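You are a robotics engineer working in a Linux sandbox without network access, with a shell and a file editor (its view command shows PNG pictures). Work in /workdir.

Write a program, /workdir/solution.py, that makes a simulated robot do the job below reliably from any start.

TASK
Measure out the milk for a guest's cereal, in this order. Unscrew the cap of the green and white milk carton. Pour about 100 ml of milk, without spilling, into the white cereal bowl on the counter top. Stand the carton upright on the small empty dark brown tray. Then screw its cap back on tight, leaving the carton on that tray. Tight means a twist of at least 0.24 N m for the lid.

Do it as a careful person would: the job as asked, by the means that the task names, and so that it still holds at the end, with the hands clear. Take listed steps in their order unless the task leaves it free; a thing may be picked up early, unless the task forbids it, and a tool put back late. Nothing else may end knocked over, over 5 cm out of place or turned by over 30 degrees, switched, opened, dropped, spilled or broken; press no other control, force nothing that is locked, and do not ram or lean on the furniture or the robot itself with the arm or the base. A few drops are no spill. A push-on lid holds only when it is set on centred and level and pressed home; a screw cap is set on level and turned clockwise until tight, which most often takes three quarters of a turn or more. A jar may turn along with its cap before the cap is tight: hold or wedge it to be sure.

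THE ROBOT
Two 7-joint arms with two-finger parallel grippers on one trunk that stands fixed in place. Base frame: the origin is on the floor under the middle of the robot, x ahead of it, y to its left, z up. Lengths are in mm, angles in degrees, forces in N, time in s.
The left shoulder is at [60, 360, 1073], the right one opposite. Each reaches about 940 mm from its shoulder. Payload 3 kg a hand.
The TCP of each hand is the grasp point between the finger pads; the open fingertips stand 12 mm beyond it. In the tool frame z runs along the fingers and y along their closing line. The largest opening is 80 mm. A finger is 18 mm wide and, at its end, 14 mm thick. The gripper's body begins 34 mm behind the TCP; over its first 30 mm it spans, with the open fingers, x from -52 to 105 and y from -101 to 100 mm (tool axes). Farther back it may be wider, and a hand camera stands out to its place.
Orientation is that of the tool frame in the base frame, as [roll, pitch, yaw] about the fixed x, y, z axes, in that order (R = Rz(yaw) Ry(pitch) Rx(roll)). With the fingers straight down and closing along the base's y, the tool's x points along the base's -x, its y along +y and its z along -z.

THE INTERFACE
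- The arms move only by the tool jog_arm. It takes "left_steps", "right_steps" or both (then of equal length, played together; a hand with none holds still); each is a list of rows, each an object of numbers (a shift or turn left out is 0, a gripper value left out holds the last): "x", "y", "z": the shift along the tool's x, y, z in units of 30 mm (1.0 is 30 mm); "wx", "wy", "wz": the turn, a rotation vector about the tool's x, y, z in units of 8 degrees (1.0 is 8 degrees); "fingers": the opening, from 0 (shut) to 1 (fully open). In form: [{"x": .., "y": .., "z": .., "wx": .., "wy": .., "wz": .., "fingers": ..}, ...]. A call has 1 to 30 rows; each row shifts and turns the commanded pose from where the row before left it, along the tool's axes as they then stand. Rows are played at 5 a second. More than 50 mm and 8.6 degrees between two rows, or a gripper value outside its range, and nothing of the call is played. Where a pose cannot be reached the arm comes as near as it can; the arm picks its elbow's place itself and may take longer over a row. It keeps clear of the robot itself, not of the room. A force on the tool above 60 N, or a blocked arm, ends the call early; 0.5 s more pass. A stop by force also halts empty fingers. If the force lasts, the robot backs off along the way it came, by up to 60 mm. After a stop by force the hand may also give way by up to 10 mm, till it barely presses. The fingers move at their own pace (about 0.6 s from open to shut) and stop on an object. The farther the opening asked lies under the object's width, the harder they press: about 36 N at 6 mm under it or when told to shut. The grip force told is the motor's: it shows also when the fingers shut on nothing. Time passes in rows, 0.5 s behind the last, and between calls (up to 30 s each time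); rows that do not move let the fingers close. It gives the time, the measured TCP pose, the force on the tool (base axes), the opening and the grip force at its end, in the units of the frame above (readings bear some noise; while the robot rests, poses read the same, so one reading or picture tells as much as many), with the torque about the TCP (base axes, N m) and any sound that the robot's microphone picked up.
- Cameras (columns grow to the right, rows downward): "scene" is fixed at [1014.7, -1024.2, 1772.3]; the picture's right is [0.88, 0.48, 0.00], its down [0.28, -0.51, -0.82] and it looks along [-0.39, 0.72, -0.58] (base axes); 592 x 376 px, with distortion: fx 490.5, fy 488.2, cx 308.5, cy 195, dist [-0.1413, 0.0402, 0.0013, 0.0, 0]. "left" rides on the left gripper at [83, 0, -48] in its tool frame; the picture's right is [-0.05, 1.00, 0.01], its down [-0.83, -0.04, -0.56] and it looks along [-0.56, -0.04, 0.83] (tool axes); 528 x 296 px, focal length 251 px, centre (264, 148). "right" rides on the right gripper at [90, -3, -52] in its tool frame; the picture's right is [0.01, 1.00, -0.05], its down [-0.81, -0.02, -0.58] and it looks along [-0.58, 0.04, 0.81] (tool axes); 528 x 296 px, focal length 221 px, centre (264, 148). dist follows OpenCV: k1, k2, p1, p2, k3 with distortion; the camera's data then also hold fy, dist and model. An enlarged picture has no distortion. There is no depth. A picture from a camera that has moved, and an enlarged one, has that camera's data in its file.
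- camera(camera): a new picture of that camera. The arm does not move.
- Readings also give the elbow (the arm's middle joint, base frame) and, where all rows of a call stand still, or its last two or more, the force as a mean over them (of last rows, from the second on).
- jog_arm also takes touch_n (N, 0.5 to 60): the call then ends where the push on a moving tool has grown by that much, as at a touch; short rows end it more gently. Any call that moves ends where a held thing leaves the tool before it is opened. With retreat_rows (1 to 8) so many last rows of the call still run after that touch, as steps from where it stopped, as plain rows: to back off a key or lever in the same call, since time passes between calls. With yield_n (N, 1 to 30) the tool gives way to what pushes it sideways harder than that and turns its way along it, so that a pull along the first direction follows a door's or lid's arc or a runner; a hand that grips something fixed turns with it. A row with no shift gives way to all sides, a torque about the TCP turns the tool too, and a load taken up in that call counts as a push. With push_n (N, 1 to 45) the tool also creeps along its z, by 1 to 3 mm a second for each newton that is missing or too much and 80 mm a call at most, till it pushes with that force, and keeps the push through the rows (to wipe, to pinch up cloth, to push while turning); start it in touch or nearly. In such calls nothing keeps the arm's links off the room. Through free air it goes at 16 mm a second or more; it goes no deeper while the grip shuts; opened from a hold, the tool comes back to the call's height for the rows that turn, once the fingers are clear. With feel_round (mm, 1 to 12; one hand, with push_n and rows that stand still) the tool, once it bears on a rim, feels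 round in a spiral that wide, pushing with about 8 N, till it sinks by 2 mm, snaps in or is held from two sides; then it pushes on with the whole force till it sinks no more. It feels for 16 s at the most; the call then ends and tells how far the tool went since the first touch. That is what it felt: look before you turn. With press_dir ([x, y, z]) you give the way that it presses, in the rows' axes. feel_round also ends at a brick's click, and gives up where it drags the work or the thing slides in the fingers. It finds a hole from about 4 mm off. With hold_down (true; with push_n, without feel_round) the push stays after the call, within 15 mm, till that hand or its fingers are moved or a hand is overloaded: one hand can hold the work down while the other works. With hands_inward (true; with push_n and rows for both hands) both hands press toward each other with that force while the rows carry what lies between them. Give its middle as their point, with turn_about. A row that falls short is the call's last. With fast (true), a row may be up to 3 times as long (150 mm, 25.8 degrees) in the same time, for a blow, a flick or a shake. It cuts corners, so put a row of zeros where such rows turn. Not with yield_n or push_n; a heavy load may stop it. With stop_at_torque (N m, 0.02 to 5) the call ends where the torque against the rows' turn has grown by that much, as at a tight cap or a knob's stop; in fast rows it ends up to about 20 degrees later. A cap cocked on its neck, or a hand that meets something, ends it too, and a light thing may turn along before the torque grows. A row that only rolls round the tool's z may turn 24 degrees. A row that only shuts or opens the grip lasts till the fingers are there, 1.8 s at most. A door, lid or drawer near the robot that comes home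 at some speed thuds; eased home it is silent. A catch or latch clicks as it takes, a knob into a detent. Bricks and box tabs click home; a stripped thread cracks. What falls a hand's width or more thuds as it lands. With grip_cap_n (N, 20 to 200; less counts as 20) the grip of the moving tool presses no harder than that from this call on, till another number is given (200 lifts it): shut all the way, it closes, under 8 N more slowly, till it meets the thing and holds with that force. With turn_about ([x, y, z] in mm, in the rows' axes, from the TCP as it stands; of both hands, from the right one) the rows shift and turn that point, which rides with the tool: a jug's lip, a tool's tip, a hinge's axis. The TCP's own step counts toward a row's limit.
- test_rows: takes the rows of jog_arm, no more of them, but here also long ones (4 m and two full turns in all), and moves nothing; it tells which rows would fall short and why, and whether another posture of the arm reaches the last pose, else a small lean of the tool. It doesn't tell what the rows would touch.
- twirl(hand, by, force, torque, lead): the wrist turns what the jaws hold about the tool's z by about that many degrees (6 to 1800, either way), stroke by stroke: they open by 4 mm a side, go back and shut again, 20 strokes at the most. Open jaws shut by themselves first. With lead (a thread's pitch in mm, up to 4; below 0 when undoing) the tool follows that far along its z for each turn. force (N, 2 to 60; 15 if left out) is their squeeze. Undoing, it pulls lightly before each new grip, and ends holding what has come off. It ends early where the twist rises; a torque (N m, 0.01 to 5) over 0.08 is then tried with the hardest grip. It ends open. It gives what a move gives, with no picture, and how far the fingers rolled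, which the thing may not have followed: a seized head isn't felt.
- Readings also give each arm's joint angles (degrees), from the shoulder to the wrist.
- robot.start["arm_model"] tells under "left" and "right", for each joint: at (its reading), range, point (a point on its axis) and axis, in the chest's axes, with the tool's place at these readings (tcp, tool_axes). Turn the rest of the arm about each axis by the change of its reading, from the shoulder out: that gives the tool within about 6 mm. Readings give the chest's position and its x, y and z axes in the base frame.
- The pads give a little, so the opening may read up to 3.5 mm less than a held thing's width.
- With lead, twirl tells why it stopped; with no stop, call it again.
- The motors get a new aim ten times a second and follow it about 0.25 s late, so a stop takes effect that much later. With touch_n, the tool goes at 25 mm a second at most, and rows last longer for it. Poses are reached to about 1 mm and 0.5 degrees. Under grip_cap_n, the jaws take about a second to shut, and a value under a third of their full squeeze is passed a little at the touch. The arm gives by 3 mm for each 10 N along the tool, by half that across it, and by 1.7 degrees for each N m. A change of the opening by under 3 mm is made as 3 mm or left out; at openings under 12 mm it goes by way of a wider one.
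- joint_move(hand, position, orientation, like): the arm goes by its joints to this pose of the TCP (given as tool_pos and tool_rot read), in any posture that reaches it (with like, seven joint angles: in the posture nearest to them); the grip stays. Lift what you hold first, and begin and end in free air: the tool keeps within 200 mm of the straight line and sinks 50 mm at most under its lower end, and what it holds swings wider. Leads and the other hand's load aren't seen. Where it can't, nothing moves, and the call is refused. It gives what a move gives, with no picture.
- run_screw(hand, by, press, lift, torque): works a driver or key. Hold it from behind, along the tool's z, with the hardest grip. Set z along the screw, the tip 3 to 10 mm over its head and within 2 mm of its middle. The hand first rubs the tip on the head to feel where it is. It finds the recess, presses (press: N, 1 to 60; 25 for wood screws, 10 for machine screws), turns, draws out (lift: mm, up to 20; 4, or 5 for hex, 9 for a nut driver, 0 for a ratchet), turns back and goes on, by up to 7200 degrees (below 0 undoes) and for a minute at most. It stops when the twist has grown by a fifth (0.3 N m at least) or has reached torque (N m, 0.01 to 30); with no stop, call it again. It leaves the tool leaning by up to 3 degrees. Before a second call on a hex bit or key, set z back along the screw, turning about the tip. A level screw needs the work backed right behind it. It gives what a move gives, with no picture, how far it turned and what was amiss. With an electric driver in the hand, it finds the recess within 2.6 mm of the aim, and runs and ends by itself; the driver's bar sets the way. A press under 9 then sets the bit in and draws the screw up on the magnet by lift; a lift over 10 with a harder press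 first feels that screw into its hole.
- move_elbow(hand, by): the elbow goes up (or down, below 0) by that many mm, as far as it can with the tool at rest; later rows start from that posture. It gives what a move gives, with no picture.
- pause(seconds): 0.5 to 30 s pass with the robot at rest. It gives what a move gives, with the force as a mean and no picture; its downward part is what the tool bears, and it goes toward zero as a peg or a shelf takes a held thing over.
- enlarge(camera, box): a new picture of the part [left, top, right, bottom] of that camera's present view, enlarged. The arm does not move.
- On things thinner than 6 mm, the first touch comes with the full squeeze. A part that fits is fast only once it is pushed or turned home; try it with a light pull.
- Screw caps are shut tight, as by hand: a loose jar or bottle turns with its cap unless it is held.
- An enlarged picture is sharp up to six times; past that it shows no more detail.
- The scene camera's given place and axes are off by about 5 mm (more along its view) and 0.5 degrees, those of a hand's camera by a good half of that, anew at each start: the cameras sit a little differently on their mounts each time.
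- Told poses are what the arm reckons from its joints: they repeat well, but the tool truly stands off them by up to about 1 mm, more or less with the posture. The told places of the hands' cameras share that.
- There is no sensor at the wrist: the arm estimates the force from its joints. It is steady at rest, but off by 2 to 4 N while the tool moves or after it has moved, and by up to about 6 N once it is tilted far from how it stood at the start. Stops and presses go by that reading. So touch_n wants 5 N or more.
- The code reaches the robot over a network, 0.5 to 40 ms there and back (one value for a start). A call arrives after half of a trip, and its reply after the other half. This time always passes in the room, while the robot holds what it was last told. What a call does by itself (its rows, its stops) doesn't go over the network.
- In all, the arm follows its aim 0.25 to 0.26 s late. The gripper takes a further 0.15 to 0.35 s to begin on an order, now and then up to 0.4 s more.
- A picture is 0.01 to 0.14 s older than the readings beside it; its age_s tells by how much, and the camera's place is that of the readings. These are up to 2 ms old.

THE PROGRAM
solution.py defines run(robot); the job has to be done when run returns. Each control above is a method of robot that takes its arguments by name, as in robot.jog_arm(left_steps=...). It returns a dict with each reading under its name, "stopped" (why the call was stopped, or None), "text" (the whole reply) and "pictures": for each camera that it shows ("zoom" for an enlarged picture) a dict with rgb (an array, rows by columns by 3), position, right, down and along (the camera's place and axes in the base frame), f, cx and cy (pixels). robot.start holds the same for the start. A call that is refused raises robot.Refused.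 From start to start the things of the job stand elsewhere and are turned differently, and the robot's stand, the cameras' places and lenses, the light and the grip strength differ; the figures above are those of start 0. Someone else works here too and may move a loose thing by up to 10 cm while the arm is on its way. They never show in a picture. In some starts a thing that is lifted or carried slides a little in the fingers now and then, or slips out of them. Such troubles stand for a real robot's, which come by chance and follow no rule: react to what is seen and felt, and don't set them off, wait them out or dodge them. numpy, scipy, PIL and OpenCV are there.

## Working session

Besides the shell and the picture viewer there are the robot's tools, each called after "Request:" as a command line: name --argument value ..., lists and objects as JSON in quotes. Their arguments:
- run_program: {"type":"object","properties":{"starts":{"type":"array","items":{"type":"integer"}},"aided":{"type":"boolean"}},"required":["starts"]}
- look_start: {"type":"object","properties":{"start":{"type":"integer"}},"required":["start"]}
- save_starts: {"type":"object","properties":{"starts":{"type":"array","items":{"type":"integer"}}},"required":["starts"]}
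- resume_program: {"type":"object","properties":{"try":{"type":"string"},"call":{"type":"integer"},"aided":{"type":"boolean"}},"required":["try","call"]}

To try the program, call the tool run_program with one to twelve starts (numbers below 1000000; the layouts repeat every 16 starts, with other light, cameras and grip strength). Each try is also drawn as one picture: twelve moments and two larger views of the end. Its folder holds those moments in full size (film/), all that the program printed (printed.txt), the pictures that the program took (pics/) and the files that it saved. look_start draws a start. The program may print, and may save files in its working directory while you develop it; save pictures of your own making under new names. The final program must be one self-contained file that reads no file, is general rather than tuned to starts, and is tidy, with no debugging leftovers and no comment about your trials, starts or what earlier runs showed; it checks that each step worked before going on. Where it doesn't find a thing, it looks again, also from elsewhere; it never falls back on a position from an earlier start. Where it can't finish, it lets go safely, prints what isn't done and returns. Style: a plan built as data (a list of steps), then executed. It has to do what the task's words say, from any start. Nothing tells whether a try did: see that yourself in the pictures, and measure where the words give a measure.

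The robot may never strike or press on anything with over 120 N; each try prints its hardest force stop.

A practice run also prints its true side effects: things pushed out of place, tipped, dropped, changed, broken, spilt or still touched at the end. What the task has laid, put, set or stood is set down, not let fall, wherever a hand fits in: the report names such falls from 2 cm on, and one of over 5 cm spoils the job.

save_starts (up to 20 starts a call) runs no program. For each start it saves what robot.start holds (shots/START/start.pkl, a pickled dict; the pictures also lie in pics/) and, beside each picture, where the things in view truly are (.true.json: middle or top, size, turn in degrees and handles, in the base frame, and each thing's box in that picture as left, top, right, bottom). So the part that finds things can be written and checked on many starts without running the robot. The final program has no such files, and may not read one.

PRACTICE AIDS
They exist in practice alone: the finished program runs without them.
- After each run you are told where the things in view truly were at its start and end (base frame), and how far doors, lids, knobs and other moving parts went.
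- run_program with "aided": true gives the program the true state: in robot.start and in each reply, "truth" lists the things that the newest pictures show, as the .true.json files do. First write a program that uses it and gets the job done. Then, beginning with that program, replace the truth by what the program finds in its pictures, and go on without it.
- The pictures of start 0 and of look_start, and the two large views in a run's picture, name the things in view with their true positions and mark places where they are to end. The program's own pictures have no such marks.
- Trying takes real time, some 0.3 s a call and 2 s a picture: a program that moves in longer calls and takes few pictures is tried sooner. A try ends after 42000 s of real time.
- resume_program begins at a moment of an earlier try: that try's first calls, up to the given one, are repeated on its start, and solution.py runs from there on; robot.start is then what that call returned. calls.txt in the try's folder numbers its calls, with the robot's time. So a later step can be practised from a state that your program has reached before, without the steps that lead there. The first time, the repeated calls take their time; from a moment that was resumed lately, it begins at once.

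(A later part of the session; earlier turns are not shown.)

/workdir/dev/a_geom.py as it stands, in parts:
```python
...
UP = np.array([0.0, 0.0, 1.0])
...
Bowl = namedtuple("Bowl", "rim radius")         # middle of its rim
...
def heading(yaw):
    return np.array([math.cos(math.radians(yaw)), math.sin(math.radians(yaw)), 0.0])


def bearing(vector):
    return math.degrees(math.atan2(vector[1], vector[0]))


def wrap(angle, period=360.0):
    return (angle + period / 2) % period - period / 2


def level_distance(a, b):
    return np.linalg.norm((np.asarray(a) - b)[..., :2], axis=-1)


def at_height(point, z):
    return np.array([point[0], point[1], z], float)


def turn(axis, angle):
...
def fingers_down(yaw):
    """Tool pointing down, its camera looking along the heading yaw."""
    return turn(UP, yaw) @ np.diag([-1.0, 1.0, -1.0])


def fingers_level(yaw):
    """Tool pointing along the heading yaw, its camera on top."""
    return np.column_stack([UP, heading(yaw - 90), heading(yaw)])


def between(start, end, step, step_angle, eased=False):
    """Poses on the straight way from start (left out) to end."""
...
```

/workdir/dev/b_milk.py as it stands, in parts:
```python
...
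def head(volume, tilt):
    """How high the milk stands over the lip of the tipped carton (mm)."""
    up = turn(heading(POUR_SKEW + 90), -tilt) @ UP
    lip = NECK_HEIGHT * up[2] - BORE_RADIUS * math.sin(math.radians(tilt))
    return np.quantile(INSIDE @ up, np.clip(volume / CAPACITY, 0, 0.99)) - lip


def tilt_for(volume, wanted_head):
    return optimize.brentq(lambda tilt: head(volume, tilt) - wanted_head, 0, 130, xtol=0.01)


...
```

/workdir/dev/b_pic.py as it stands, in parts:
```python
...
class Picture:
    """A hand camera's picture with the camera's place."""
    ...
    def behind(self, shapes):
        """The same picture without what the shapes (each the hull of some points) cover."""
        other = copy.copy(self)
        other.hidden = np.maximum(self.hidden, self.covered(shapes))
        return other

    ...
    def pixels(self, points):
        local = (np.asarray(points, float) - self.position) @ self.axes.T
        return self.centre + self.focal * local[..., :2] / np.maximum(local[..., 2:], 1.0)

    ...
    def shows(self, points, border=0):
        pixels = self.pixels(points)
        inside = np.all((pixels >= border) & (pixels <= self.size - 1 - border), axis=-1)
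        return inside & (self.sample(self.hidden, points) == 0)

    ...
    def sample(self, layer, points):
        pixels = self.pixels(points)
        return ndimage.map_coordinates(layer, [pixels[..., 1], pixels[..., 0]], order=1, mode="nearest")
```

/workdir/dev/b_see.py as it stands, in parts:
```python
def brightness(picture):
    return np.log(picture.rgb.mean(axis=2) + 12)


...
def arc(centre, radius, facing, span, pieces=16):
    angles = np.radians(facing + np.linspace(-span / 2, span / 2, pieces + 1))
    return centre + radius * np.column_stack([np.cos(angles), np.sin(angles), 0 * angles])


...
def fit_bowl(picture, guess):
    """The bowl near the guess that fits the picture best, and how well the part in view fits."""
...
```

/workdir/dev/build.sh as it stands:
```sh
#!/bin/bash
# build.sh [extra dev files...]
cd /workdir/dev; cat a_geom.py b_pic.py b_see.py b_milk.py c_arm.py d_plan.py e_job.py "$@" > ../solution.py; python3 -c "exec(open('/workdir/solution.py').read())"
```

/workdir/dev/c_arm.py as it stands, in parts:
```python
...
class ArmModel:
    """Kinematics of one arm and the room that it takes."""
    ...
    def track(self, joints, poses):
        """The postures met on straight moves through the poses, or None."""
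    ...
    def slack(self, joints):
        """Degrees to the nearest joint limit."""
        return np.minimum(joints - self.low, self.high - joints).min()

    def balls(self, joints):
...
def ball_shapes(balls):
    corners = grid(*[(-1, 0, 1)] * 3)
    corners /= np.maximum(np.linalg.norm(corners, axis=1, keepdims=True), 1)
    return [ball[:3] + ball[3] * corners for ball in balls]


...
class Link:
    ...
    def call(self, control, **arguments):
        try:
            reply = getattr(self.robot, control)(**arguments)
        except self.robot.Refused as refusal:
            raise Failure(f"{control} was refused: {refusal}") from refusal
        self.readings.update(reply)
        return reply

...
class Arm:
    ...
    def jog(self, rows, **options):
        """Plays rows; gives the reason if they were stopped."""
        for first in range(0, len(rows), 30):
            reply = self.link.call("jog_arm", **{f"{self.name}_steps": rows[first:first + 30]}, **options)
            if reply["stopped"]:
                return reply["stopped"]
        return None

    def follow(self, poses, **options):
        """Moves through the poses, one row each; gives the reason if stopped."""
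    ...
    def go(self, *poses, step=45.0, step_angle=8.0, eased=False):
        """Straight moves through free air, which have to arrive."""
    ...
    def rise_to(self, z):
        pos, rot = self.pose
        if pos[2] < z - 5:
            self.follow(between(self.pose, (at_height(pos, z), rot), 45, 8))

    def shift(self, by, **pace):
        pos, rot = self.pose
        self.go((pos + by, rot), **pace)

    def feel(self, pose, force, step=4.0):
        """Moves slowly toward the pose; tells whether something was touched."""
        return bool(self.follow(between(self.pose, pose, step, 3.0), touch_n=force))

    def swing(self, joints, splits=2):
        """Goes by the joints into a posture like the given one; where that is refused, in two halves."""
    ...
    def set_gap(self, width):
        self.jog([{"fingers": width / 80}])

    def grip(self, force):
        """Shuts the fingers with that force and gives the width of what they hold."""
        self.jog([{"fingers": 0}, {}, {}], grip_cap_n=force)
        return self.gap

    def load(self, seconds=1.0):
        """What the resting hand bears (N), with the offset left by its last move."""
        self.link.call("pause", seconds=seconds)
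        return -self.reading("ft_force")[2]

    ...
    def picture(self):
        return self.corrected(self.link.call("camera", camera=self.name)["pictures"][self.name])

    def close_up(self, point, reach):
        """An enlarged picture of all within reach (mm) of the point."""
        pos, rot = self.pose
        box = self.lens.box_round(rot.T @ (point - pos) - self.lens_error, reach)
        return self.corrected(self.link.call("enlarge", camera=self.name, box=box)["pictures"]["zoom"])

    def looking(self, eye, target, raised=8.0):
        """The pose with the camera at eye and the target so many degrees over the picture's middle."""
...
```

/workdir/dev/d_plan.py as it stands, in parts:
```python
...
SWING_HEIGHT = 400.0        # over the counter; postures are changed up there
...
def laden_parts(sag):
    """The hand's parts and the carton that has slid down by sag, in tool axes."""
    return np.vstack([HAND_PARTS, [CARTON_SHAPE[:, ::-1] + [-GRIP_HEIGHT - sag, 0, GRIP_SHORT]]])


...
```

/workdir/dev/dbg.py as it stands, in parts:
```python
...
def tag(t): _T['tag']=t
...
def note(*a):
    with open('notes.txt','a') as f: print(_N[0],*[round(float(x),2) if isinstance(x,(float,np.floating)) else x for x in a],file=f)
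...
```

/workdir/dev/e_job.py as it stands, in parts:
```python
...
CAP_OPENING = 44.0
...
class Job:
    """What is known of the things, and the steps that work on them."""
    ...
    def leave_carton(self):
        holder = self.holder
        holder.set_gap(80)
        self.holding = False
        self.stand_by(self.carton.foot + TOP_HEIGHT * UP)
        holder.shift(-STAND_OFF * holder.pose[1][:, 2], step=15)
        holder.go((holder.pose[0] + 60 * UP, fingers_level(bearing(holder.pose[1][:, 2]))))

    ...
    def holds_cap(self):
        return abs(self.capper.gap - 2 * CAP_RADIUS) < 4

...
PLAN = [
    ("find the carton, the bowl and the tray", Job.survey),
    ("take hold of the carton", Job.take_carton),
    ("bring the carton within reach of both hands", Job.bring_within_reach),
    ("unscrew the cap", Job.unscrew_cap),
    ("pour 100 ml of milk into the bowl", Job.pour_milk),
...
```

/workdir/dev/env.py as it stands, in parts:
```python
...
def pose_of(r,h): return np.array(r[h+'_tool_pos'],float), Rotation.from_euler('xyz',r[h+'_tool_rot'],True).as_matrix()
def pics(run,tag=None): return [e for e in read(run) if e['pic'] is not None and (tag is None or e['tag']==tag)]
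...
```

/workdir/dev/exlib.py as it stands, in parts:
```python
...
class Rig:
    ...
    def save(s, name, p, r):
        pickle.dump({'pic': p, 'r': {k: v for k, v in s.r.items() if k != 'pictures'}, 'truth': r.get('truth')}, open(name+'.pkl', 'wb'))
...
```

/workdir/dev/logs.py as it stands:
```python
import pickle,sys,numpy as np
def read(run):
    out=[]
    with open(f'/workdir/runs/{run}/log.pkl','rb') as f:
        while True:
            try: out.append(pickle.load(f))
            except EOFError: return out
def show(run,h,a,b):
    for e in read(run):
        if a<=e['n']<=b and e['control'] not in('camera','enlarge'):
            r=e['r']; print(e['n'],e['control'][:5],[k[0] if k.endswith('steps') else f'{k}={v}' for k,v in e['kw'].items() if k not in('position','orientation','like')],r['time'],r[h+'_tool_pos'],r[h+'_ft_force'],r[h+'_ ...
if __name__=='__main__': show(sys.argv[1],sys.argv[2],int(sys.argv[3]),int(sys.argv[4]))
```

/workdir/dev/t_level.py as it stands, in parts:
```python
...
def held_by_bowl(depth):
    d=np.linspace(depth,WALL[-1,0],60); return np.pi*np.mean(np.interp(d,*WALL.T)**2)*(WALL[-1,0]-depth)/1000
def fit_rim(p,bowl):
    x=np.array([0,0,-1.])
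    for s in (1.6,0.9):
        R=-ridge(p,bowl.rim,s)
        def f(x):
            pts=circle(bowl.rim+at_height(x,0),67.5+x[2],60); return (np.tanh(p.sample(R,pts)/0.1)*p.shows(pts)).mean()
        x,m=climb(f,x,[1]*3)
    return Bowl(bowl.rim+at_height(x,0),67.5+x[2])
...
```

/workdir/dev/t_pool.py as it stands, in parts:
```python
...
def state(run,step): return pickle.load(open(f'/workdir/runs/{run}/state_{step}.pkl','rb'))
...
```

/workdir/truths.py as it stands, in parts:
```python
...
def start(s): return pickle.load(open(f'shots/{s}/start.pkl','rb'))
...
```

View /workdir/pics/m.png

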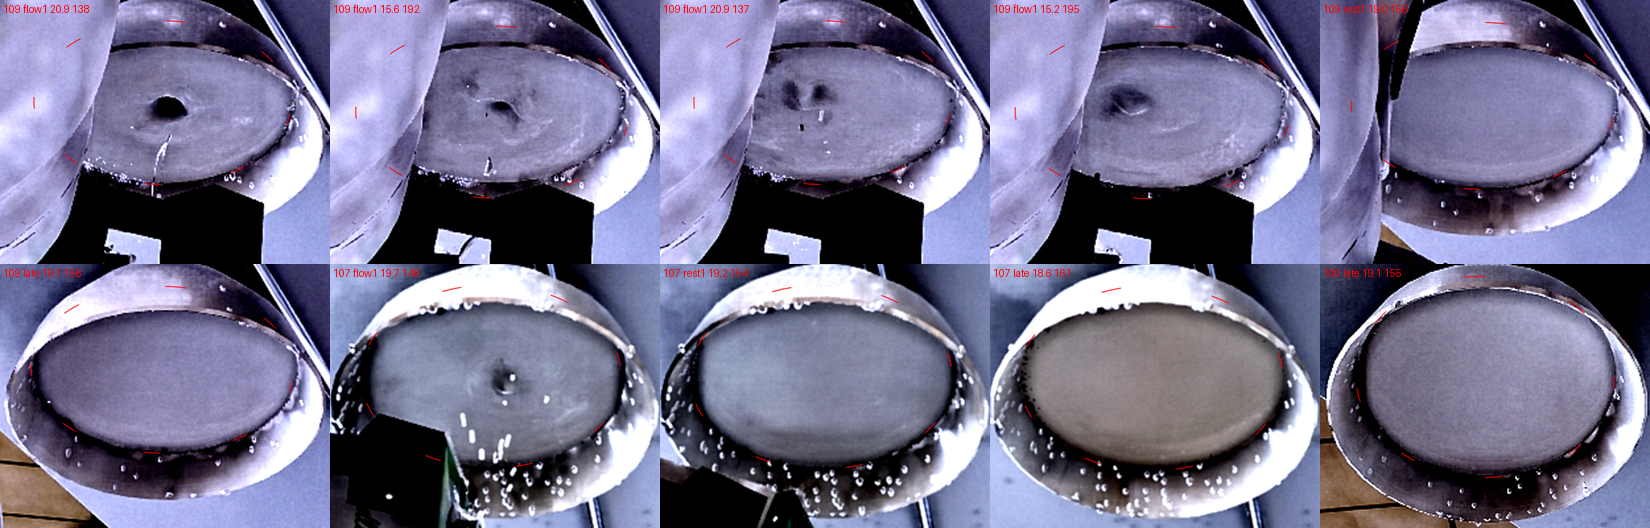

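```bash
cd /workdir && cat > dev/t_level2.py <<'EOF'
src=open('/workdir/dev/t_level.py').read().split('if 1:')[0]; exec(src)
WALL=np.array([[0,66],[10,61.5],[21,55],[25,52],[31,46.7],[34,44],[41,36.5]])
MODEL=ArmModel(pickle.load(open('shots/0/start.pkl','rb')),'right')
def masked(e,st):
    p=cor(e,st['lens']); pos,rot=pose_of(e['r'],'right')
    return p.behind([*(pos+laden_parts(0)@rot.T),*ball_shapes(MODEL.balls(np.array(e['r']['right_joint angles'])))])
def level2(p,bowl,mode):
    depths=np.arange(6,41.1,.5); far=bearing(bowl.rim-p.position)
    wall=np.array([arc(bowl.rim-d*UP,np.interp(d,*WALL.T),far,200,200) for d in depths])
    shade=ndimage.grey_opening(ndimage.gaussian_filter(p.sample(brightness(p),wall),0.7),(1,7))
    crease=ndimage.gaussian_filter(shade,(4,1.5),mode='nearest')-ndimage.gaussian_filter(shade,(1.2,1.5),mode='nearest')
    rise=3*np.gradient(-crease,axis=0)
    resp={'c':crease,'r':rise,'b':(crease+rise)/1.4}[mode]
    seen=ndimage.minimum_filter(p.shows(wall),9)
    dark=ndimage.maximum_filter(np.tanh(resp/0.03),(3,1))*seen
    sc=ndimage.gaussian_filter1d(dark.sum(1)/np.maximum(seen.sum(1),100),1.0)
    k=sc.argmax(); other=sc[np.abs(depths-depths[k])>3].max()
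    w=np.maximum(sc-0.8*sc[k],0)*(np.abs(depths-depths[k])<3)
    return (w*depths).sum()/w.sum(),sc[k],other,seen[k].mean()
if 1:
  D={}
  for run in [f'011_start{s}' for s in (100,101,102,103,104,106,107,109,112,115)]+[f'013_start{s}' for s in (100,102,104,107,109,112)]:
    st=state(run,'unscrew_cap'); L=read(run); P=[e for e in L if e['control']=='enlarge']
    p0=masked([e for e in P if e['tag']=='empty'][0],st); bowl=fit_rim(p0,fit_bowl(p0,Bowl(*st['bowl']))[0])
    V=[(e['tag'],e['r']['time'],{m:level2(masked(e,st),bowl,m) for m in 'crb'}) for e in P if e['tag'] in ('flow1','rest1','rest2','full','late')]
    T=[];F=[]; prev=None
    for e in L:
        if e['control'] in('jog_arm','pause'):
            tilt=math.degrees(math.acos(min(1,pose_of(e['r'],'right')[1][2,0]))); t=e['r']['time']; rows=e['kw'].get('right_steps',[{}])
            if e['tag'] in('empty','search','brink','flow1','rest1','flow2','rest2','back'):
                if rows!=[{}]: T+=[(t-.25-.2*len(rows),prev),(t-.25,tilt)]
                F.append((e['tag'],t,-e['r']['right_ft_force'][2],rows==[{}]))
            prev=tilt
    D[run]=dict(V=V,T=T,F=F)
    print(run,*[m+' '+' '.join('%.1f(%d/%d)'%(v[2][m][0],10*v[2][m][1],10*v[2][m][2]) for v in [v for v in V if v[0]!='flow1'][1:-1:2]+V[-1:]) for m in 'crb'],sep=' | ')
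  pickle.dump(D,open('/workdir/dev/cal.pkl','wb'))
EOF
python3 dev/t_level2.py
```

```text
011_start100 | c 30.5(7/5) 25.2(8/5) 25.0(9/3) 24.9(9/3) | r 32.2(6/6) 26.7(8/4) 26.5(9/4) 26.4(9/4) | b 31.5(6/5) 26.1(8/5) 26.0(9/3) 25.8(9/3)
011_start101 | c 36.4(9/5) 31.7(7/4) 31.4(9/4) 31.5(8/4) | r 37.8(8/4) 33.3(7/5) 32.9(8/5) 33.2(8/5) | b 37.3(9/4) 32.5(7/5) 32.3(8/4) 32.5(8/4)
011_start102 | c 30.9(9/4) 25.0(9/4) 24.0(8/4) 24.5(8/3) | r 32.2(9/6) 26.2(8/5) 25.5(8/1) 26.2(8/2) | b 31.7(9/4) 25.8(9/5) 25.0(9/3) 25.5(8/3)
011_start103 | c 37.6(9/3) 36.4(3/3) 31.3(7/4) 31.5(8/4) | r 38.9(9/6) 31.9(5/4) 32.7(7/6) 32.9(7/6) | b 38.5(9/3) 31.3(4/3) 32.2(7/5) 32.4(8/5)
011_start104 | c 36.8(7/5) 32.7(6/4) 32.5(9/4) 32.4(9/5) | r 38.1(6/5) 33.9(7/4) 34.1(9/6) 33.9(9/6) | b 37.6(6/5) 33.5(7/4) 33.5(9/5) 33.4(9/5)
011_start106 | c 34.5(8/5) 31.8(6/6) 31.7(8/5) 31.7(7/5) | r 35.7(8/4) 33.4(6/5) 33.0(8/6) 33.5(7/6) | b 35.3(8/4) 32.8(6/5) 32.5(8/5) 32.8(7/5)
011_start107 | c 32.2(8/4) 22.5(7/3) 23.9(9/1) 23.9(9/1) | r 33.5(9/4) 26.1(6/3) 25.9(9/2) 25.9(9/3) | b 33.0(9/5) 24.1(6/3) 25.1(9/2) 25.0(9/2)
011_start109 | c 27.6(6/4) 21.0(9/2) 19.9(8/1) 20.0(8/1) | r 29.4(6/3) 22.6(8/3) 21.6(8/3) 21.8(7/2) | b 28.6(6/4) 21.9(8/2) 21.0(8/1) 21.2(8/2)
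011_start112 | c 31.9(7/4) 25.9(6/2) 24.8(7/2) 25.5(7/2) | r 33.3(7/5) 27.3(6/2) 27.0(7/3) 26.9(7/4) | b 32.8(7/4) 26.7(6/2) 26.2(7/3) 26.4(7/3)
011_start115 | c 34.5(5/4) 33.9(6/5) 33.2(9/5) 33.3(9/5) | r 35.5(7/5) 35.3(6/6) 34.6(8/6) 34.8(8/6) | b 35.2(6/4) 25.1(6/5) 34.0(8/5) 34.1(8/5)
013_start100 | c 20.0(7/4) 19.6(7/4) 19.1(9/2) 19.1(9/2) | r 21.7(8/2) 21.3(7/2) 21.2(8/3) 21.2(8/3) | b 20.9(7/3) 20.2(7/2) 20.2(9/1) 20.3(8/1)
013_start102 | c 20.5(9/2) 20.7(9/2) 20.1(8/2) 19.7(9/2) | r 21.9(9/5) 22.1(9/5) 21.7(9/2) 21.7(9/2) | b 21.3(9/3) 21.6(9/3) 21.0(9/1) 20.8(9/1)
013_start104 | c 21.8(9/2) 21.8(9/2) 21.5(9/1) 21.4(9/1) | r 23.5(9/4) 23.6(9/4) 23.4(9/4) 23.2(9/4) | b 22.9(9/2) 22.8(9/3) 22.5(9/2) 22.4(9/2)
013_start107 | c 19.8(9/4) 19.1(9/3) 19.4(9/2) 18.6(9/1) | r 21.1(9/5) 20.7(9/5) 21.4(8/3) 21.0(8/2) | b 20.5(9/4) 20.1(9/4) 20.6(9/3) 19.8(9/1)
013_start109 | c 18.8(9/3) 18.7(9/2) 19.0(9/1) 19.1(9/3) | r 20.3(9/3) 20.2(9/3) 20.7(8/2) 20.8(8/2) | b 19.7(9/3) 19.7(9/3) 19.9(8/1) 20.0(8/2)
013_start112 | c 21.6(8/3) 21.1(8/4) 21.0(9/3) 21.1(9/4) | r 23.4(8/4) 22.6(8/4) 22.8(9/3) 23.0(9/5) | b 22.6(8/4) 22.0(8/4) 22.1(9/3) 22.2(9/4)
```

```bash
cd /workdir && cat > dev/t_flow.py <<'EOF'
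src=open('/workdir/dev/t_level2.py').read().rsplit('if 1:',1)[0]; exec(src)
from scipy.interpolate import RegularGridInterpolator as RG
D=pickle.load(open('dev/cal.pkl','rb'))
VS=np.arange(250,900,10.); TS=np.arange(50,100,1.)
H=np.array([[head(v,t) for t in TS] for v in VS])
def hd(v,t):
    if t<=50: return -9
    i=min((v-250)/10,len(VS)-1.001); j=min(t-50,48.99); a,b=int(i),int(j); i-=a; j-=b
    return (H[a,b]*(1-j)+H[a,b+1]*j)*(1-i)+(H[a+1,b]*(1-j)+H[a+1,b+1]*j)*i
def sim(d,v0,c,p,lag):
    T=np.array(d['T']); T=T[np.argsort(T[:,0],kind='stable')]; t0=T[T[:,1]>68][0,0]-1
    ts=np.arange(t0,T[T[:,1]>60][-1,0]+1,.1); tl=np.interp(ts-lag,*T.T); v=v0; out=[]
    for t in tl.tolist():
        v-=.1*c*(max(hd(v,t),0)/8)**p; out.append(v0-v)
    return ts,np.array(out)
S=sorted({r[-3:] for r in D})
def res(x,mode,verbose=False):
    c,p,lag,a,b=x[:5]; R=[]
    for run,d in D.items():
        ts,out=sim(d,x[5+S.index(run[-3:])],c,p,lag); txt=''
        for tag in('flow1','flow2'):
            F=np.array([(t-(.3 if still else 0),f/.0101,7 if still else 18) for g,t,f,still in d['F'] if g==tag])
            if len(F):
                r=F[:,1]+np.interp(F[:,0],ts,out); w=1/F[:,2]/(2 if run[-3:] in('115','103') else 1); r-=(r*w*w).sum()/(w*w).sum(); R+=list(r*w)
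        for tags in (('rest1',),('rest2','full','late')):
            V=[(t,held_by_bowl(m[mode][0])) for g,t,m in d['V'] if g in tags]; seen=np.median([v for t,v in V]); mod=np.interp(V[-1][0],ts,out)
            est=a*seen+b; R.append((est-mod)/5); txt+=' seen %.0f est %.0f model %.0f |'%(seen,est,mod)
        if verbose: print(run,'V0 %.0f'%x[5+S.index(run[-3:])],'brink %.1f'%tilt_for(x[5+S.index(run[-3:])],0),txt)
    return np.array(R)
for mode in 'cb':
    o=optimize.least_squares(res,[18,1.5,.1,.9,0]+[600]*len(S),args=(mode,),diff_step=1e-3,x_scale=[1,.1,.1,.05,3]+[10]*len(S),loss='soft_l1')
    cov=np.linalg.inv(o.jac.T@o.jac); g=np.zeros(len(o.x)); g[3]=110; g[4]=1
    print(mode,np.round(o.x[:5],2).tolist(),np.round(np.sqrt(np.diag(cov))[:5],2).tolist(),'cost',round(o.cost,1),len(o.fun),'100 ml at seen %.0f ± %.0f'%((100-o.x[4])/o.x[3],np.sqrt(g@cov@g)))
    if mode=='c': res(o.x,mode,True)
EOF
python3 dev/t_flow.py
```

```text
/workdir/dev/t_flow.py:14: RuntimeWarning: divide by zero encountered in scalar power
  v-=.1*c*(max(hd(v,t),0)/8)**p; out.append(v0-v)
Traceback (most recent call last):
  File "/workdir/dev/t_flow.py", line 31, in <module>
    o=optimize.least_squares(res,[18,1.5,.1,.9,0]+[600]*len(S),args=(mode,),diff_step=1e-3,x_scale=[1,.1,.1,.05,3]+[10]*len(S),loss='soft_l1')
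  File "/workdir/dev/t_flow.py", line 20, in res
    ts,out=sim(d,x[5+S.index(run[-3:])],c,p,lag); txt=''
           ~~~^^^^^^^^^^^^^^^^^^^^^^^^^^^^^^^^^^
  File "/workdir/dev/t_flow.py", line 14, in sim
    v-=.1*c*(max(hd(v,t),0)/8)**p; out.append(v0-v)
                 ~~^^^^^
  File "/workdir/dev/t_flow.py", line 8, in hd
    i=min((v-250)/10,len(VS)-1.001); j=min(t-50,48.99); a,b=int(i),int(j); i-=a; j-=b
                                                            ~~~^^^
OverflowError: cannot convert float infinity to integer
```

```bash
cd /workdir && python3 - <<'EOF'
s=open('dev/t_flow.py').read()
s=s.replace("[18,1.5,.1,.9,0]+[600]*len(S),args=(mode,),","[18,1.5,.1,.9,-1]+[optimize.brentq(lambda v:hd(v,t),260,880) for t in (80,81.5,80.5,75,76,77.5,78.5,83.5,79,78)],bounds=([5,.8,-.3,.5,-30]+[300]*10,[50,3,.6,1.5,30]+[880]*10),args=(mode,),")
open('dev/t_flow.py','w').write(s)
EOF
python3 dev/t_flow.py 2>&1 | tail -20
```

```text
c [19.39, 2.05, 0.2, 0.88, 2.11] [5.14, 0.52, 0.14, 0.03, 6.48] cost 169.5 255 100 ml at seen 111 ± 8
011_start100 V0 635 brink 79.8  seen 59 est 54 model 55 | seen 100 est 90 model 91 |
011_start101 V0 589 brink 81.3  seen 22 est 21 model 22 | seen 51 est 47 model 46 |
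011_start102 V0 602 brink 80.9  seen 63 est 58 model 58 | seen 104 est 94 model 93 |
011_start103 V0 711 brink 76.3  seen 18 est 18 model 20 | seen 47 est 44 model 42 |
011_start104 V0 733 brink 75.0  seen 20 est 19 model 19 | seen 44 est 41 model 42 |
011_start106 V0 655 brink 79.0  seen 33 est 31 model 28 | seen 50 est 47 model 50 |
011_start107 V0 686 brink 77.7  seen 52 est 48 model 51 | seen 117 est 105 model 84 |
011_start109 V0 534 brink 83.0  seen 79 est 72 model 71 | seen 145 est 130 model 120 |
011_start112 V0 650 brink 79.2  seen 49 est 45 model 48 | seen 96 est 87 model 85 |
011_start115 V0 684 brink 77.8  seen 24 est 24 model 16 | seen 41 est 38 model 41 |
013_start100 V0 635 brink 79.8  seen 151 est 135 model 137 | seen 155 est 139 model 137 |
013_start102 V0 602 brink 80.9  seen 142 est 128 model 130 | seen 148 est 132 model 130 |
013_start104 V0 733 brink 75.0  seen 130 est 116 model 117 | seen 133 est 119 model 117 |
013_start107 V0 686 brink 77.7  seen 154 est 138 model 138 | seen 157 est 140 model 138 |
013_start109 V0 534 brink 83.0  seen 158 est 141 model 150 | seen 156 est 140 model 150 |
013_start112 V0 650 brink 79.2  seen 132 est 119 model 121 | seen 136 est 122 model 121 |
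b [20.75, 1.86, 0.2, 0.92, 2.83] [4.08, 0.47, 0.16, 0.04, 6.46] cost 169.1 255 100 ml at seen 106 ± 8
```

```bash
cd /workdir
grep -h "sag\|SLIP\|stopped\|seated" runs/011_start106/notes.txt | tr '\n' ';' | cut -c1-700; echo; grep -h "sag\|SLIP\|stopped\|seated" runs/011_start115/notes.txt | tr '\n' ';' | cut -c1-700; echo; grep -h "sag\|SLIP\|stopped\|seated" runs/010_start9/notes.txt | tr '\n' ';' | cut -c1-700; echo; python3 - <<'EOF'
import sys; sys.path.insert(0,'/workdir/dev')
from logs import *
for run,h in (('011_start101','left'),('010_start9','right')):
    L=read(run); k=[e['n'] for e in L if 'left the tool' in (e['r']['stopped'] or '')][0]
    show(run,h,k-4,k+3); print(L[k-1]['text'].split('\n')[0], [l for l in L[k-1]['text'].split('\n') if 'heard' in l], L[k-1]['r'][h+'_tool_rot'])
EOF
cat runs/011_start101/printed.txt
```

```text
38 sag 0.0 90.0;40 sag 31.0 90.0;42 sag 59.0 90.0;48 sag 59.0 90.0;51 sag 59.0 90.0;54 sag 59.0 90.0;57 sag 59.0 90.0;60 sag 59.0 90.0;63 sag 59.0 90.0;66 sag 59.0 90.0;109 sag 59.0 90.0;113 sag 59.0 90.0;129 seated [  0.7   0.2 235.7];

37 sag 1.0 0.0;39 sag 30.0 0.0;41 sag 31.0 0.0;46 sag 31.0 0.0;49 sag 30.0 0.0;52 sag 31.0 0.0;55 sag 30.0 0.0;58 sag 29.0 0.0;61 sag 30.0 0.0;64 sag 31.0 0.0;117 sag 43.0 0.0;122 sag 43.0 0.0;137 seated [  0.9  -0.2 239.3];

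24 sag 0.0 90.0;26 sag 0.0 90.0;27 carry stopped stopped in row 4 (right hand): the held thing left the tool; the commanded pose is now the measured one;28 SLIP 26.6;49 sag 0.0 90.0;51 sag 0.0 90.0;72 sag 5.0 90.0;74 sag 5.0 90.0;77 sag 5.0 90.0;80 sag 5.0 90.0;83 sag 0.0 90.0;87 sag 5.0 90.0;89 sag 5.0 90.0;93 sag 0.0 90.0;108 seated [  0.4   0.1 236.7];

120 jog_a ['l'] 132.3 [689.1, -100.3, 1193.2] [-0.8, 2.6, -0.5] 26.3 49.9 
121 jog_a ['r'] 133.5 [689.1, -100.5, 1193.4] [-1.8, 2.3, 0.4] 26.3 50.1 
123 jog_a ['l'] 134.6 [688.6, -100.1, 1212.4] [-1.3, 0.4, -0.1] 26.3 50.3 
124 jog_a ['l'] 136.4 [648.9, -11.0, 1244.6] [-0.1, 1.8, -0.6] 0.0 34.7 stopped in row 3 (left hand): the held thing left the tool; the commanded pose is now the measured one heard: thud
125 jog_a ['r'] 139.8 [648.8, -11.0, 1244.7] [-1.5, 2.5, 0.9] 0.0 34.7 
126 jog_a ['r', 'touch_n=6'] 146.3 [649.0, -11.0, 1244.6] [-1.9, 2.7, 1.1] 0.0 34.4 
127 jog_a ['r', 'touch_n=6'] 147.8 [648.9, -11.0, 1244.6] [-1.7, 2.1, 1.2] 0.0 34.7 stopped in row 5 (right hand): the force on the tool changed by as much as was asked; the commanded pose now lies on the row's line, as far along as the tool got
time: 136.4 ['heard: thud'] [178.4, 19.5, 95.3]
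23 jog_a ['r', 'grip_cap_n=20.0'] 27.8 [711.4, -87.1, 1001.8] [0.7, 0.6, 1.1] 66.1 17.2 
25 jog_a ['r'] 29.4 [711.4, -87.2, 1032.3] [1.0, 1.0, -7.6] 66.1 17.2 
27 jog_a ['r'] 30.9 [634.0, -95.5, 1033.0] [1.1, 1.6, 0.3] 51.5 0.1 stopped in row 4 (right hand): the held thing left the tool; the commanded pose is now the measured one
28 pause ['seconds=0.5'] 31.9 [634.3, -95.6, 1033.0] [0.9, 1.7, 0.7] 26.6 0.1 
29 jog_a ['r'] 33.4 [634.1, -95.3, 1032.9] [1.0, 1.6, 0.3] 79.8 0.0 
30 jog_a ['r'] 35.1 [549.1, -90.8, 1033.1] [0.2, 2.2, 0.7] 79.8 0.1 
time: 30.9 [] [-93.9, -89.8, -89.1]
Could not stand the carton on the tray: the left hand did not arrive (stopped in row 3 (left hand): the held thing left the tool; the commanded pose is now the measured one).
Not done: stand the carton on the tray; screw the cap on tight; take the hands away
```

```bash
cd /workdir && cat > /tmp/g.py <<'EOF'
exec(open('/workdir/dev/env.py').read())
P=pics('011_start101'); k=[i for i,e in enumerate(P) if e['tag']=='steep'][0]
ims=[];lab=[]
for e in P[k:]:
    p=Picture(e['pic']); c=np.array([680,-162,880.])
    if p.shows(c,5):
        u,v=p.pixels(c).astype(int); ims.append(e['pic']['rgb']); ims.append(e['pic']['rgb'][max(v-25,0):v+25,max(u-44,0):u+44]); lab+=[str(e['n'])]*2
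print(len(ims)); show(ims[:4],2,500,lab[:4])
EOF
python3 /tmp/g.py
```

```text
Traceback (most recent call last):
  File "/tmp/g.py", line 6, in <module>
    if p.shows(c,5):
       ~~~~~~~^^^^^
  File "b_pic.py", line 49, in shows
  File "b_pic.py", line 62, in sample
RuntimeError: input and output rank must be > 0
```

View /workdir/pics/m.png

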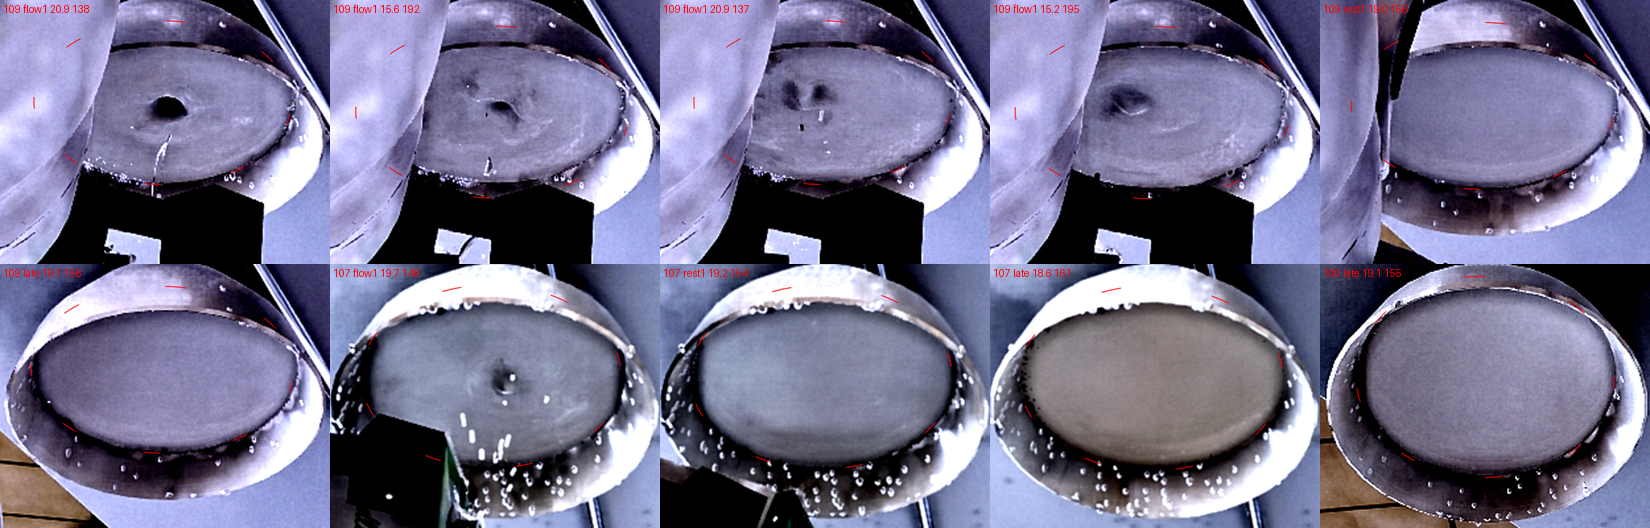

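```bash
cd /workdir/dev && python3 logs.py 011_start106 right 37 49 | grep "\['r"; python3 logs.py 011_start115 right 36 47 | grep "\['r"; cd ..; for r in runs/01[013]_*; do echo -n "${r:5} "; grep -h " sag" $r/notes.txt | awk '{printf "%d ", $3; y=$4} END{print "yaw",y}'; done; python3 - <<'EOF'
import sys; sys.path.insert(0,'/workdir/dev')
from logs import *
import glob
for r in sorted(glob.glob('/workdir/runs/01[01]_*')):
    L=read(r.split('/')[-1]); e=[e for e in L if e['tag']=='unscrew_cap'][-1]['r']; print(r[-12:],e['right_finger_gap'],e['right_grasp_force'],e['left_grasp_force'],end=' | ')
EOF
```

```text
39 jog_a ['r'] 81.4 [513.0, -122.1, 1041.5] [1.4, 4.2, -4.2] 65.9 15.2 
41 jog_a ['r'] 83.8 [513.5, -121.9, 1072.8] [0.6, 3.2, 2.1] 65.5 18.8 
43 jog_a ['r'] 85.2 [512.8, -121.5, 1099.0] [1.4, 5.0, -10.1] 65.5 18.5 
44 jog_a ['r'] 88.2 [706.8, -210.7, 1147.3] [-0.5, 3.7, -9.6] 65.5 18.0 
49 jog_a ['r'] 91.2 [733.0, -181.1, 1083.5] [0.5, 3.6, -7.2] 65.5 18.6 
38 jog_a ['r'] 83.3 [603.5, 207.7, 1042.4] [-3.4, 0.5, -11.1] 66.7 16.0 
40 jog_a ['r'] 84.7 [603.8, 207.8, 1070.5] [-2.8, 0.3, -11.4] 66.7 15.5 
42 jog_a ['r'] 87.0 [733.0, 148.0, 1091.7] [-4.1, 0.5, -11.2] 66.7 15.5 
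47 jog_a ['r'] 90.0 [741.9, 184.0, 1060.3] [-3.3, 0.5, -9.9] 66.7 16.7 
010_start10 0 0 0 0 0 0 0 0 yaw 90.0
010_start12 0 0 0 0 0 0 0 0 yaw 90.0
010_start14 0 0 0 0 -1 0 0 0 yaw 90.0
010_start3 0 0 0 0 0 0 0 0 yaw 0.0
010_start4 0 0 0 0 0 0 4 4 yaw 180.0
010_start9 0 0 0 0 5 5 5 5 0 5 5 0 yaw 90.0
011_start100 0 0 0 0 0 0 0 0 0 16 15 16 16 yaw 180.0
011_start101 0 29 30 30 29 29 30 29 29 30 29 yaw 90.0
011_start102 0 0 0 0 0 0 0 0 0 0 0 0 yaw 90.0
011_start103 0 0 0 0 0 0 0 0 0 0 1 1 yaw 0.0
011_start104 0 0 0 0 0 0 0 0 0 0 0 0 yaw 180.0
011_start106 0 31 59 59 59 59 59 59 59 59 59 59 yaw 90.0
011_start107 0 0 0 0 0 0 0 0 0 0 0 0 yaw 90.0
011_start109 0 0 0 0 0 0 0 0 0 0 0 0 yaw 180.0
011_start112 1 1 1 1 1 1 1 1 1 1 5 5 yaw 180.0
011_start115 1 30 31 31 30 31 30 29 30 31 43 43 yaw 0.0
013_start100 0 0 0 0 0 yaw 180.0
013_start102 0 0 0 0 0 yaw 90.0
013_start104 0 0 0 0 0 yaw 180.0
013_start107 0 0 0 0 0 yaw 90.0
013_start109 0 31 31 35 35 33 yaw 180.0
013_start112 0 0 1 1 1 yaw 180.0
/010_start10 67.1 16.5 54.2 | /010_start12 66.8 17.6 31.6 | /010_start14 66.9 17.8 31.4 | s/010_start3 66.8 17.7 35.4 | s/010_start4 66.4 18.8 38.8 | s/010_start9 66.1 17.7 36.2 | 011_start100 66.5 17.5 44.0 | 011_start101 66.6 18.3 50.1 | 011_start102 66.4 19.7 42.9 | 011_start103 66.2 18.8 38.4 | 011_start104 67.1 15.5 51.9 | 011_start106 66.3 16.3 46.9 | 011_start107 66.6 18.7 41.3 | 011_start109 66.9 17.1 40.5 | 011_start112 66.7 17.4 62.5 | 011_start115 66.7 16.6 62.5 | 
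```

```bash
cd /workdir && python3 - <<'EOF'
from PIL import Image
i=Image.open('runs/011_start101/film.png'); print(i.size); i.crop((0,600,1280,1000)).save('pics/m.png')
EOF
cd dev; python3 logs.py 011_start115 right 33 37; python3 logs.py 011_start106 right 33 38;  python3 logs.py 013_start109 right 30 41; python3 logs.py 011_start101 right 32 42
```

```text
(1280, 1000)
33 jog_a ['l'] 75.9 [604.2, 208.3, 1007.3] [-2.4, 1.4, -2.7] 66.7 17.3 
34 jog_a ['l'] 80.5 [604.1, 208.3, 1007.3] [-3.5, 1.2, -2.9] 66.7 16.5 
36 jog_a ['l'] 81.6 [604.1, 208.3, 1007.3] [-3.6, 1.5, -2.9] 66.7 16.2 
33 jog_a ['l'] 73.3 [513.3, -121.6, 1011.2] [1.3, 4.3, -0.2] 66.3 16.3 
34 jog_a ['l'] 74.3 [513.3, -121.6, 1011.2] [2.0, 3.7, -0.1] 66.3 16.2 
35 jog_a ['l'] 78.8 [513.3, -121.6, 1011.2] [2.1, 3.9, -0.1] 66.3 16.2 
37 jog_a ['l'] 80.0 [513.3, -121.6, 1011.2] [1.0, 4.0, -0.1] 66.3 15.7 
30 jog_a ['l'] 36.0 [566.1, -115.6, 1004.2] [0.7, 0.4, 2.0] 67.0 17.4 
31 jog_a ['l', 'touch_n=9'] 37.5 [566.2, -115.6, 1004.1] [0.4, 1.2, 0.9] 67.0 17.6 
32 twirl ['hand=left', 'by=-1080', 'force=30.0', 'lead=-1.0'] 80.1 [566.0, -115.8, 1003.8] [-2.7, 1.1, 0.3] 66.9 17.2 it has come off its thread and is still held fingers rolled: -401.0 strokes: 5
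33 jog_a ['l'] 81.6 [566.0, -115.8, 1003.8] [-1.9, 1.3, 0.3] 66.9 17.2 
34 jog_a ['l'] 82.7 [566.0, -115.8, 1003.8] [-1.3, 1.0, 0.3] 66.9 17.4 
35 jog_a ['l'] 86.7 [565.9, -115.7, 1003.8] [-0.7, 0.7, 0.6] 66.9 17.6 
37 jog_a ['l'] 87.9 [566.0, -115.7, 1003.8] [-1.6, 0.9, 0.6] 66.9 16.8 
39 jog_a ['r'] 90.2 [565.8, -116.1, 1036.7] [-1.9, -0.7, -0.4] 66.5 19.7 
41 jog_a ['r'] 91.7 [566.2, -116.0, 1067.0] [-1.7, 0.7, -7.7] 66.5 19.5 
32 twirl ['hand=left', 'by=-1080', 'force=30.0', 'lead=-1.0'] 82.2 [624.2, -51.2, 993.8] [1.5, 1.9, -2.8] 66.6 18.4 it has come off its thread and is still held fingers rolled: -421.0 strokes: 4
33 jog_a ['l'] 83.8 [624.2, -51.2, 993.8] [1.5, 2.1, -2.8] 66.6 18.3 
34 jog_a ['l'] 84.7 [624.2, -51.2, 993.8] [0.7, 1.9, -2.3] 66.6 18.4 
35 jog_a ['l'] 89.7 [624.2, -51.1, 993.9] [0.7, 2.8, -2.1] 66.6 18.2 
37 jog_a ['l'] 90.8 [624.1, -51.1, 993.8] [1.6, 2.4, -1.9] 66.6 18.6 
39 jog_a ['r'] 93.2 [624.2, -51.5, 1025.9] [0.7, 1.3, -8.5] 66.2 17.4 
41 jog_a ['r'] 95.4 [623.5, -51.3, 1054.9] [1.2, 1.0, -6.0] 66.2 17.0 
```

View /workdir/pics/m.png

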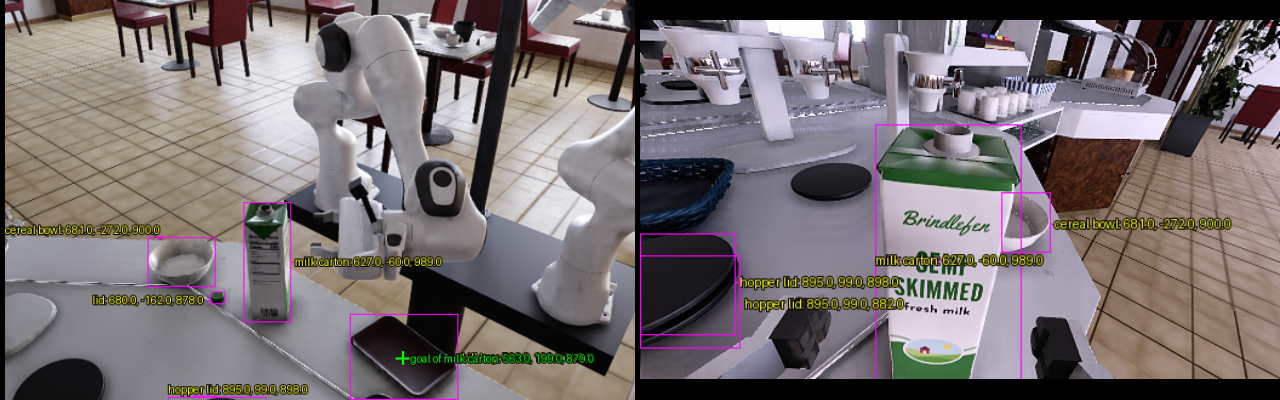

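```bash
cd /workdir && cat > /tmp/g.py <<'EOF'
exec(open('/workdir/dev/env.py').read())
st=pickle.load(open('shots/0/start.pkl','rb'))
M={h:ArmModel(st,h) for h in ('left','right')}
print(M['left'].low,M['left'].high)
for x in (400,480):
  for h,m in M.items():
    side=np.sign(m.shoulder[1]); meet=np.array([x,0,1280.])
    out=[]
    for roll in range(0,360,45):
        rot=fingers_level(-90*side)@turn(UP,roll)
        P=m.track(m.rest,[(np.array([450,side*250,1300.]),fingers_down(0)),(meet-60*rot[:,2],rot),(meet,rot)])
        out.append(f'{roll}:'+('-' if P is None else '%d'%min(m.slack(q) for q in P)))
    print(x,h,*out)
EOF
python3 /tmp/g.py
```

```text
[-164.  -99. -164.   27. -164.  -33. -209.] [164.  99. 164. 174. 164. 179. 119.]
400 left 0:27 45:27 90:27 135:27 180:22 225:16 270:4 315:6
400 right 0:27 45:5 90:- 135:17 180:25 225:27 270:27 315:27
480 left 0:39 45:39 90:39 135:38 180:32 225:20 270:2 315:8
480 right 0:39 45:8 90:- 135:27 180:34 225:39 270:39 315:39
```

```bash
cd /workdir && cat > dev/x_drop.py <<'EOF'
def drops(self):
    c,h=self.capper,self.holder
    self.leave_carton(); h.rise_to(self.counter+SWING_HEIGHT); h.swing(h.model.rest)
    h.go((np.array([400,h.side*330,self.counter+450]),fingers_down(0)))
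    rng=np.random.default_rng(int(self.counter*100))
    spot=(self.carton.foot+self.tray.middle)/2; spot=at_height(spot+70*heading(bearing(spot)),self.counter)
    for i in range(7):
        yaw=bearing(spot-c.model.shoulder)
        rot=turn(heading(yaw+90),rng.uniform(-20,20))@fingers_down(yaw)
        c.rise_to(self.counter+310); c.go((spot+310*UP,rot)); tag('drop')
        c.jog([{'y':.4,'fingers':.4},{'y':.4},{'y':-.4},{'y':-.4}]); c.set_gap(CAP_OPENING); c.load(1.5)
        _T.pop('lid',None); c.go(c.looking(spot+480*UP-200*heading(yaw),spot,8)); tag('wide'); c.picture(); c.close_up(spot,130)
        if 'lid' not in _T: h.picture(); self.link.call('camera',camera='scene')
        if 'lid' not in _T: note('lost'); return
        t=_T['lid']; at=np.array(t['centre']); note('landed',at-spot,t['tilt'],t['yaw'],'carton',level_distance(at,self.carton.foot))
        if level_distance(at,self.carton.foot)<125 or at[2]<self.counter-20: note('awkward'); return
        yaw+=wrap(bearing(self.carton.foot-at)-yaw,180)
        c.go((at+300*UP,fingers_down(yaw)),(at+70*UP,fingers_down(yaw))); tag('near'); c.close_up(at,30)
        c.feel((at_height(at,max(at[2],self.counter+12)),fingers_down(yaw)),8); note('picked',c.grip(30),c.pose[0][2]-self.counter); tag('held'); c.shift(40*UP); c.close_up(c.pose[0],25)
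        if c.gap<5: return
        if i==1 and self.holds_cap(): c.rise_to(self.counter+350); passes(self,c,h); passes(self,h,c); h.go((np.array([400,h.side*330,self.counter+450]),fingers_down(0))); c.go((np.array([450,c.side*250,self.counter+420]),fingers_down(0)))
def passes(self,giver,taker):
    meet=np.array([480,0,self.counter+400]); tag('pass')
    def pose(arm,back):
        rot=fingers_level(-90*arm.side)@turn(UP,90*arm.side*(arm is self.holder)); return meet-back*rot[:,2],rot
    taker.set_gap(CAP_OPENING)
    for arm in (giver,taker): arm.go(pose(arm,100))
    giver.go(pose(giver,0)); taker.go(pose(taker,50)); taker.close_up(meet,30)
    note('feel',taker.follow(between(taker.pose,pose(taker,8),4,3),touch_n=9),taker.pose[0]-meet)
    note('taken',taker.grip(30),giver.gap); giver.set_gap(CAP_OPENING); taker.go(pose(taker,100),step=15); note('passed',taker.gap); taker.close_up(taker.pose[0],25)
PLAN[4:]=[('drops',drops)]
Job.give_up=lambda self:None
EOF
cd dev; ./build.sh dbg.py x_drop.py
```

```text
(no output)
```

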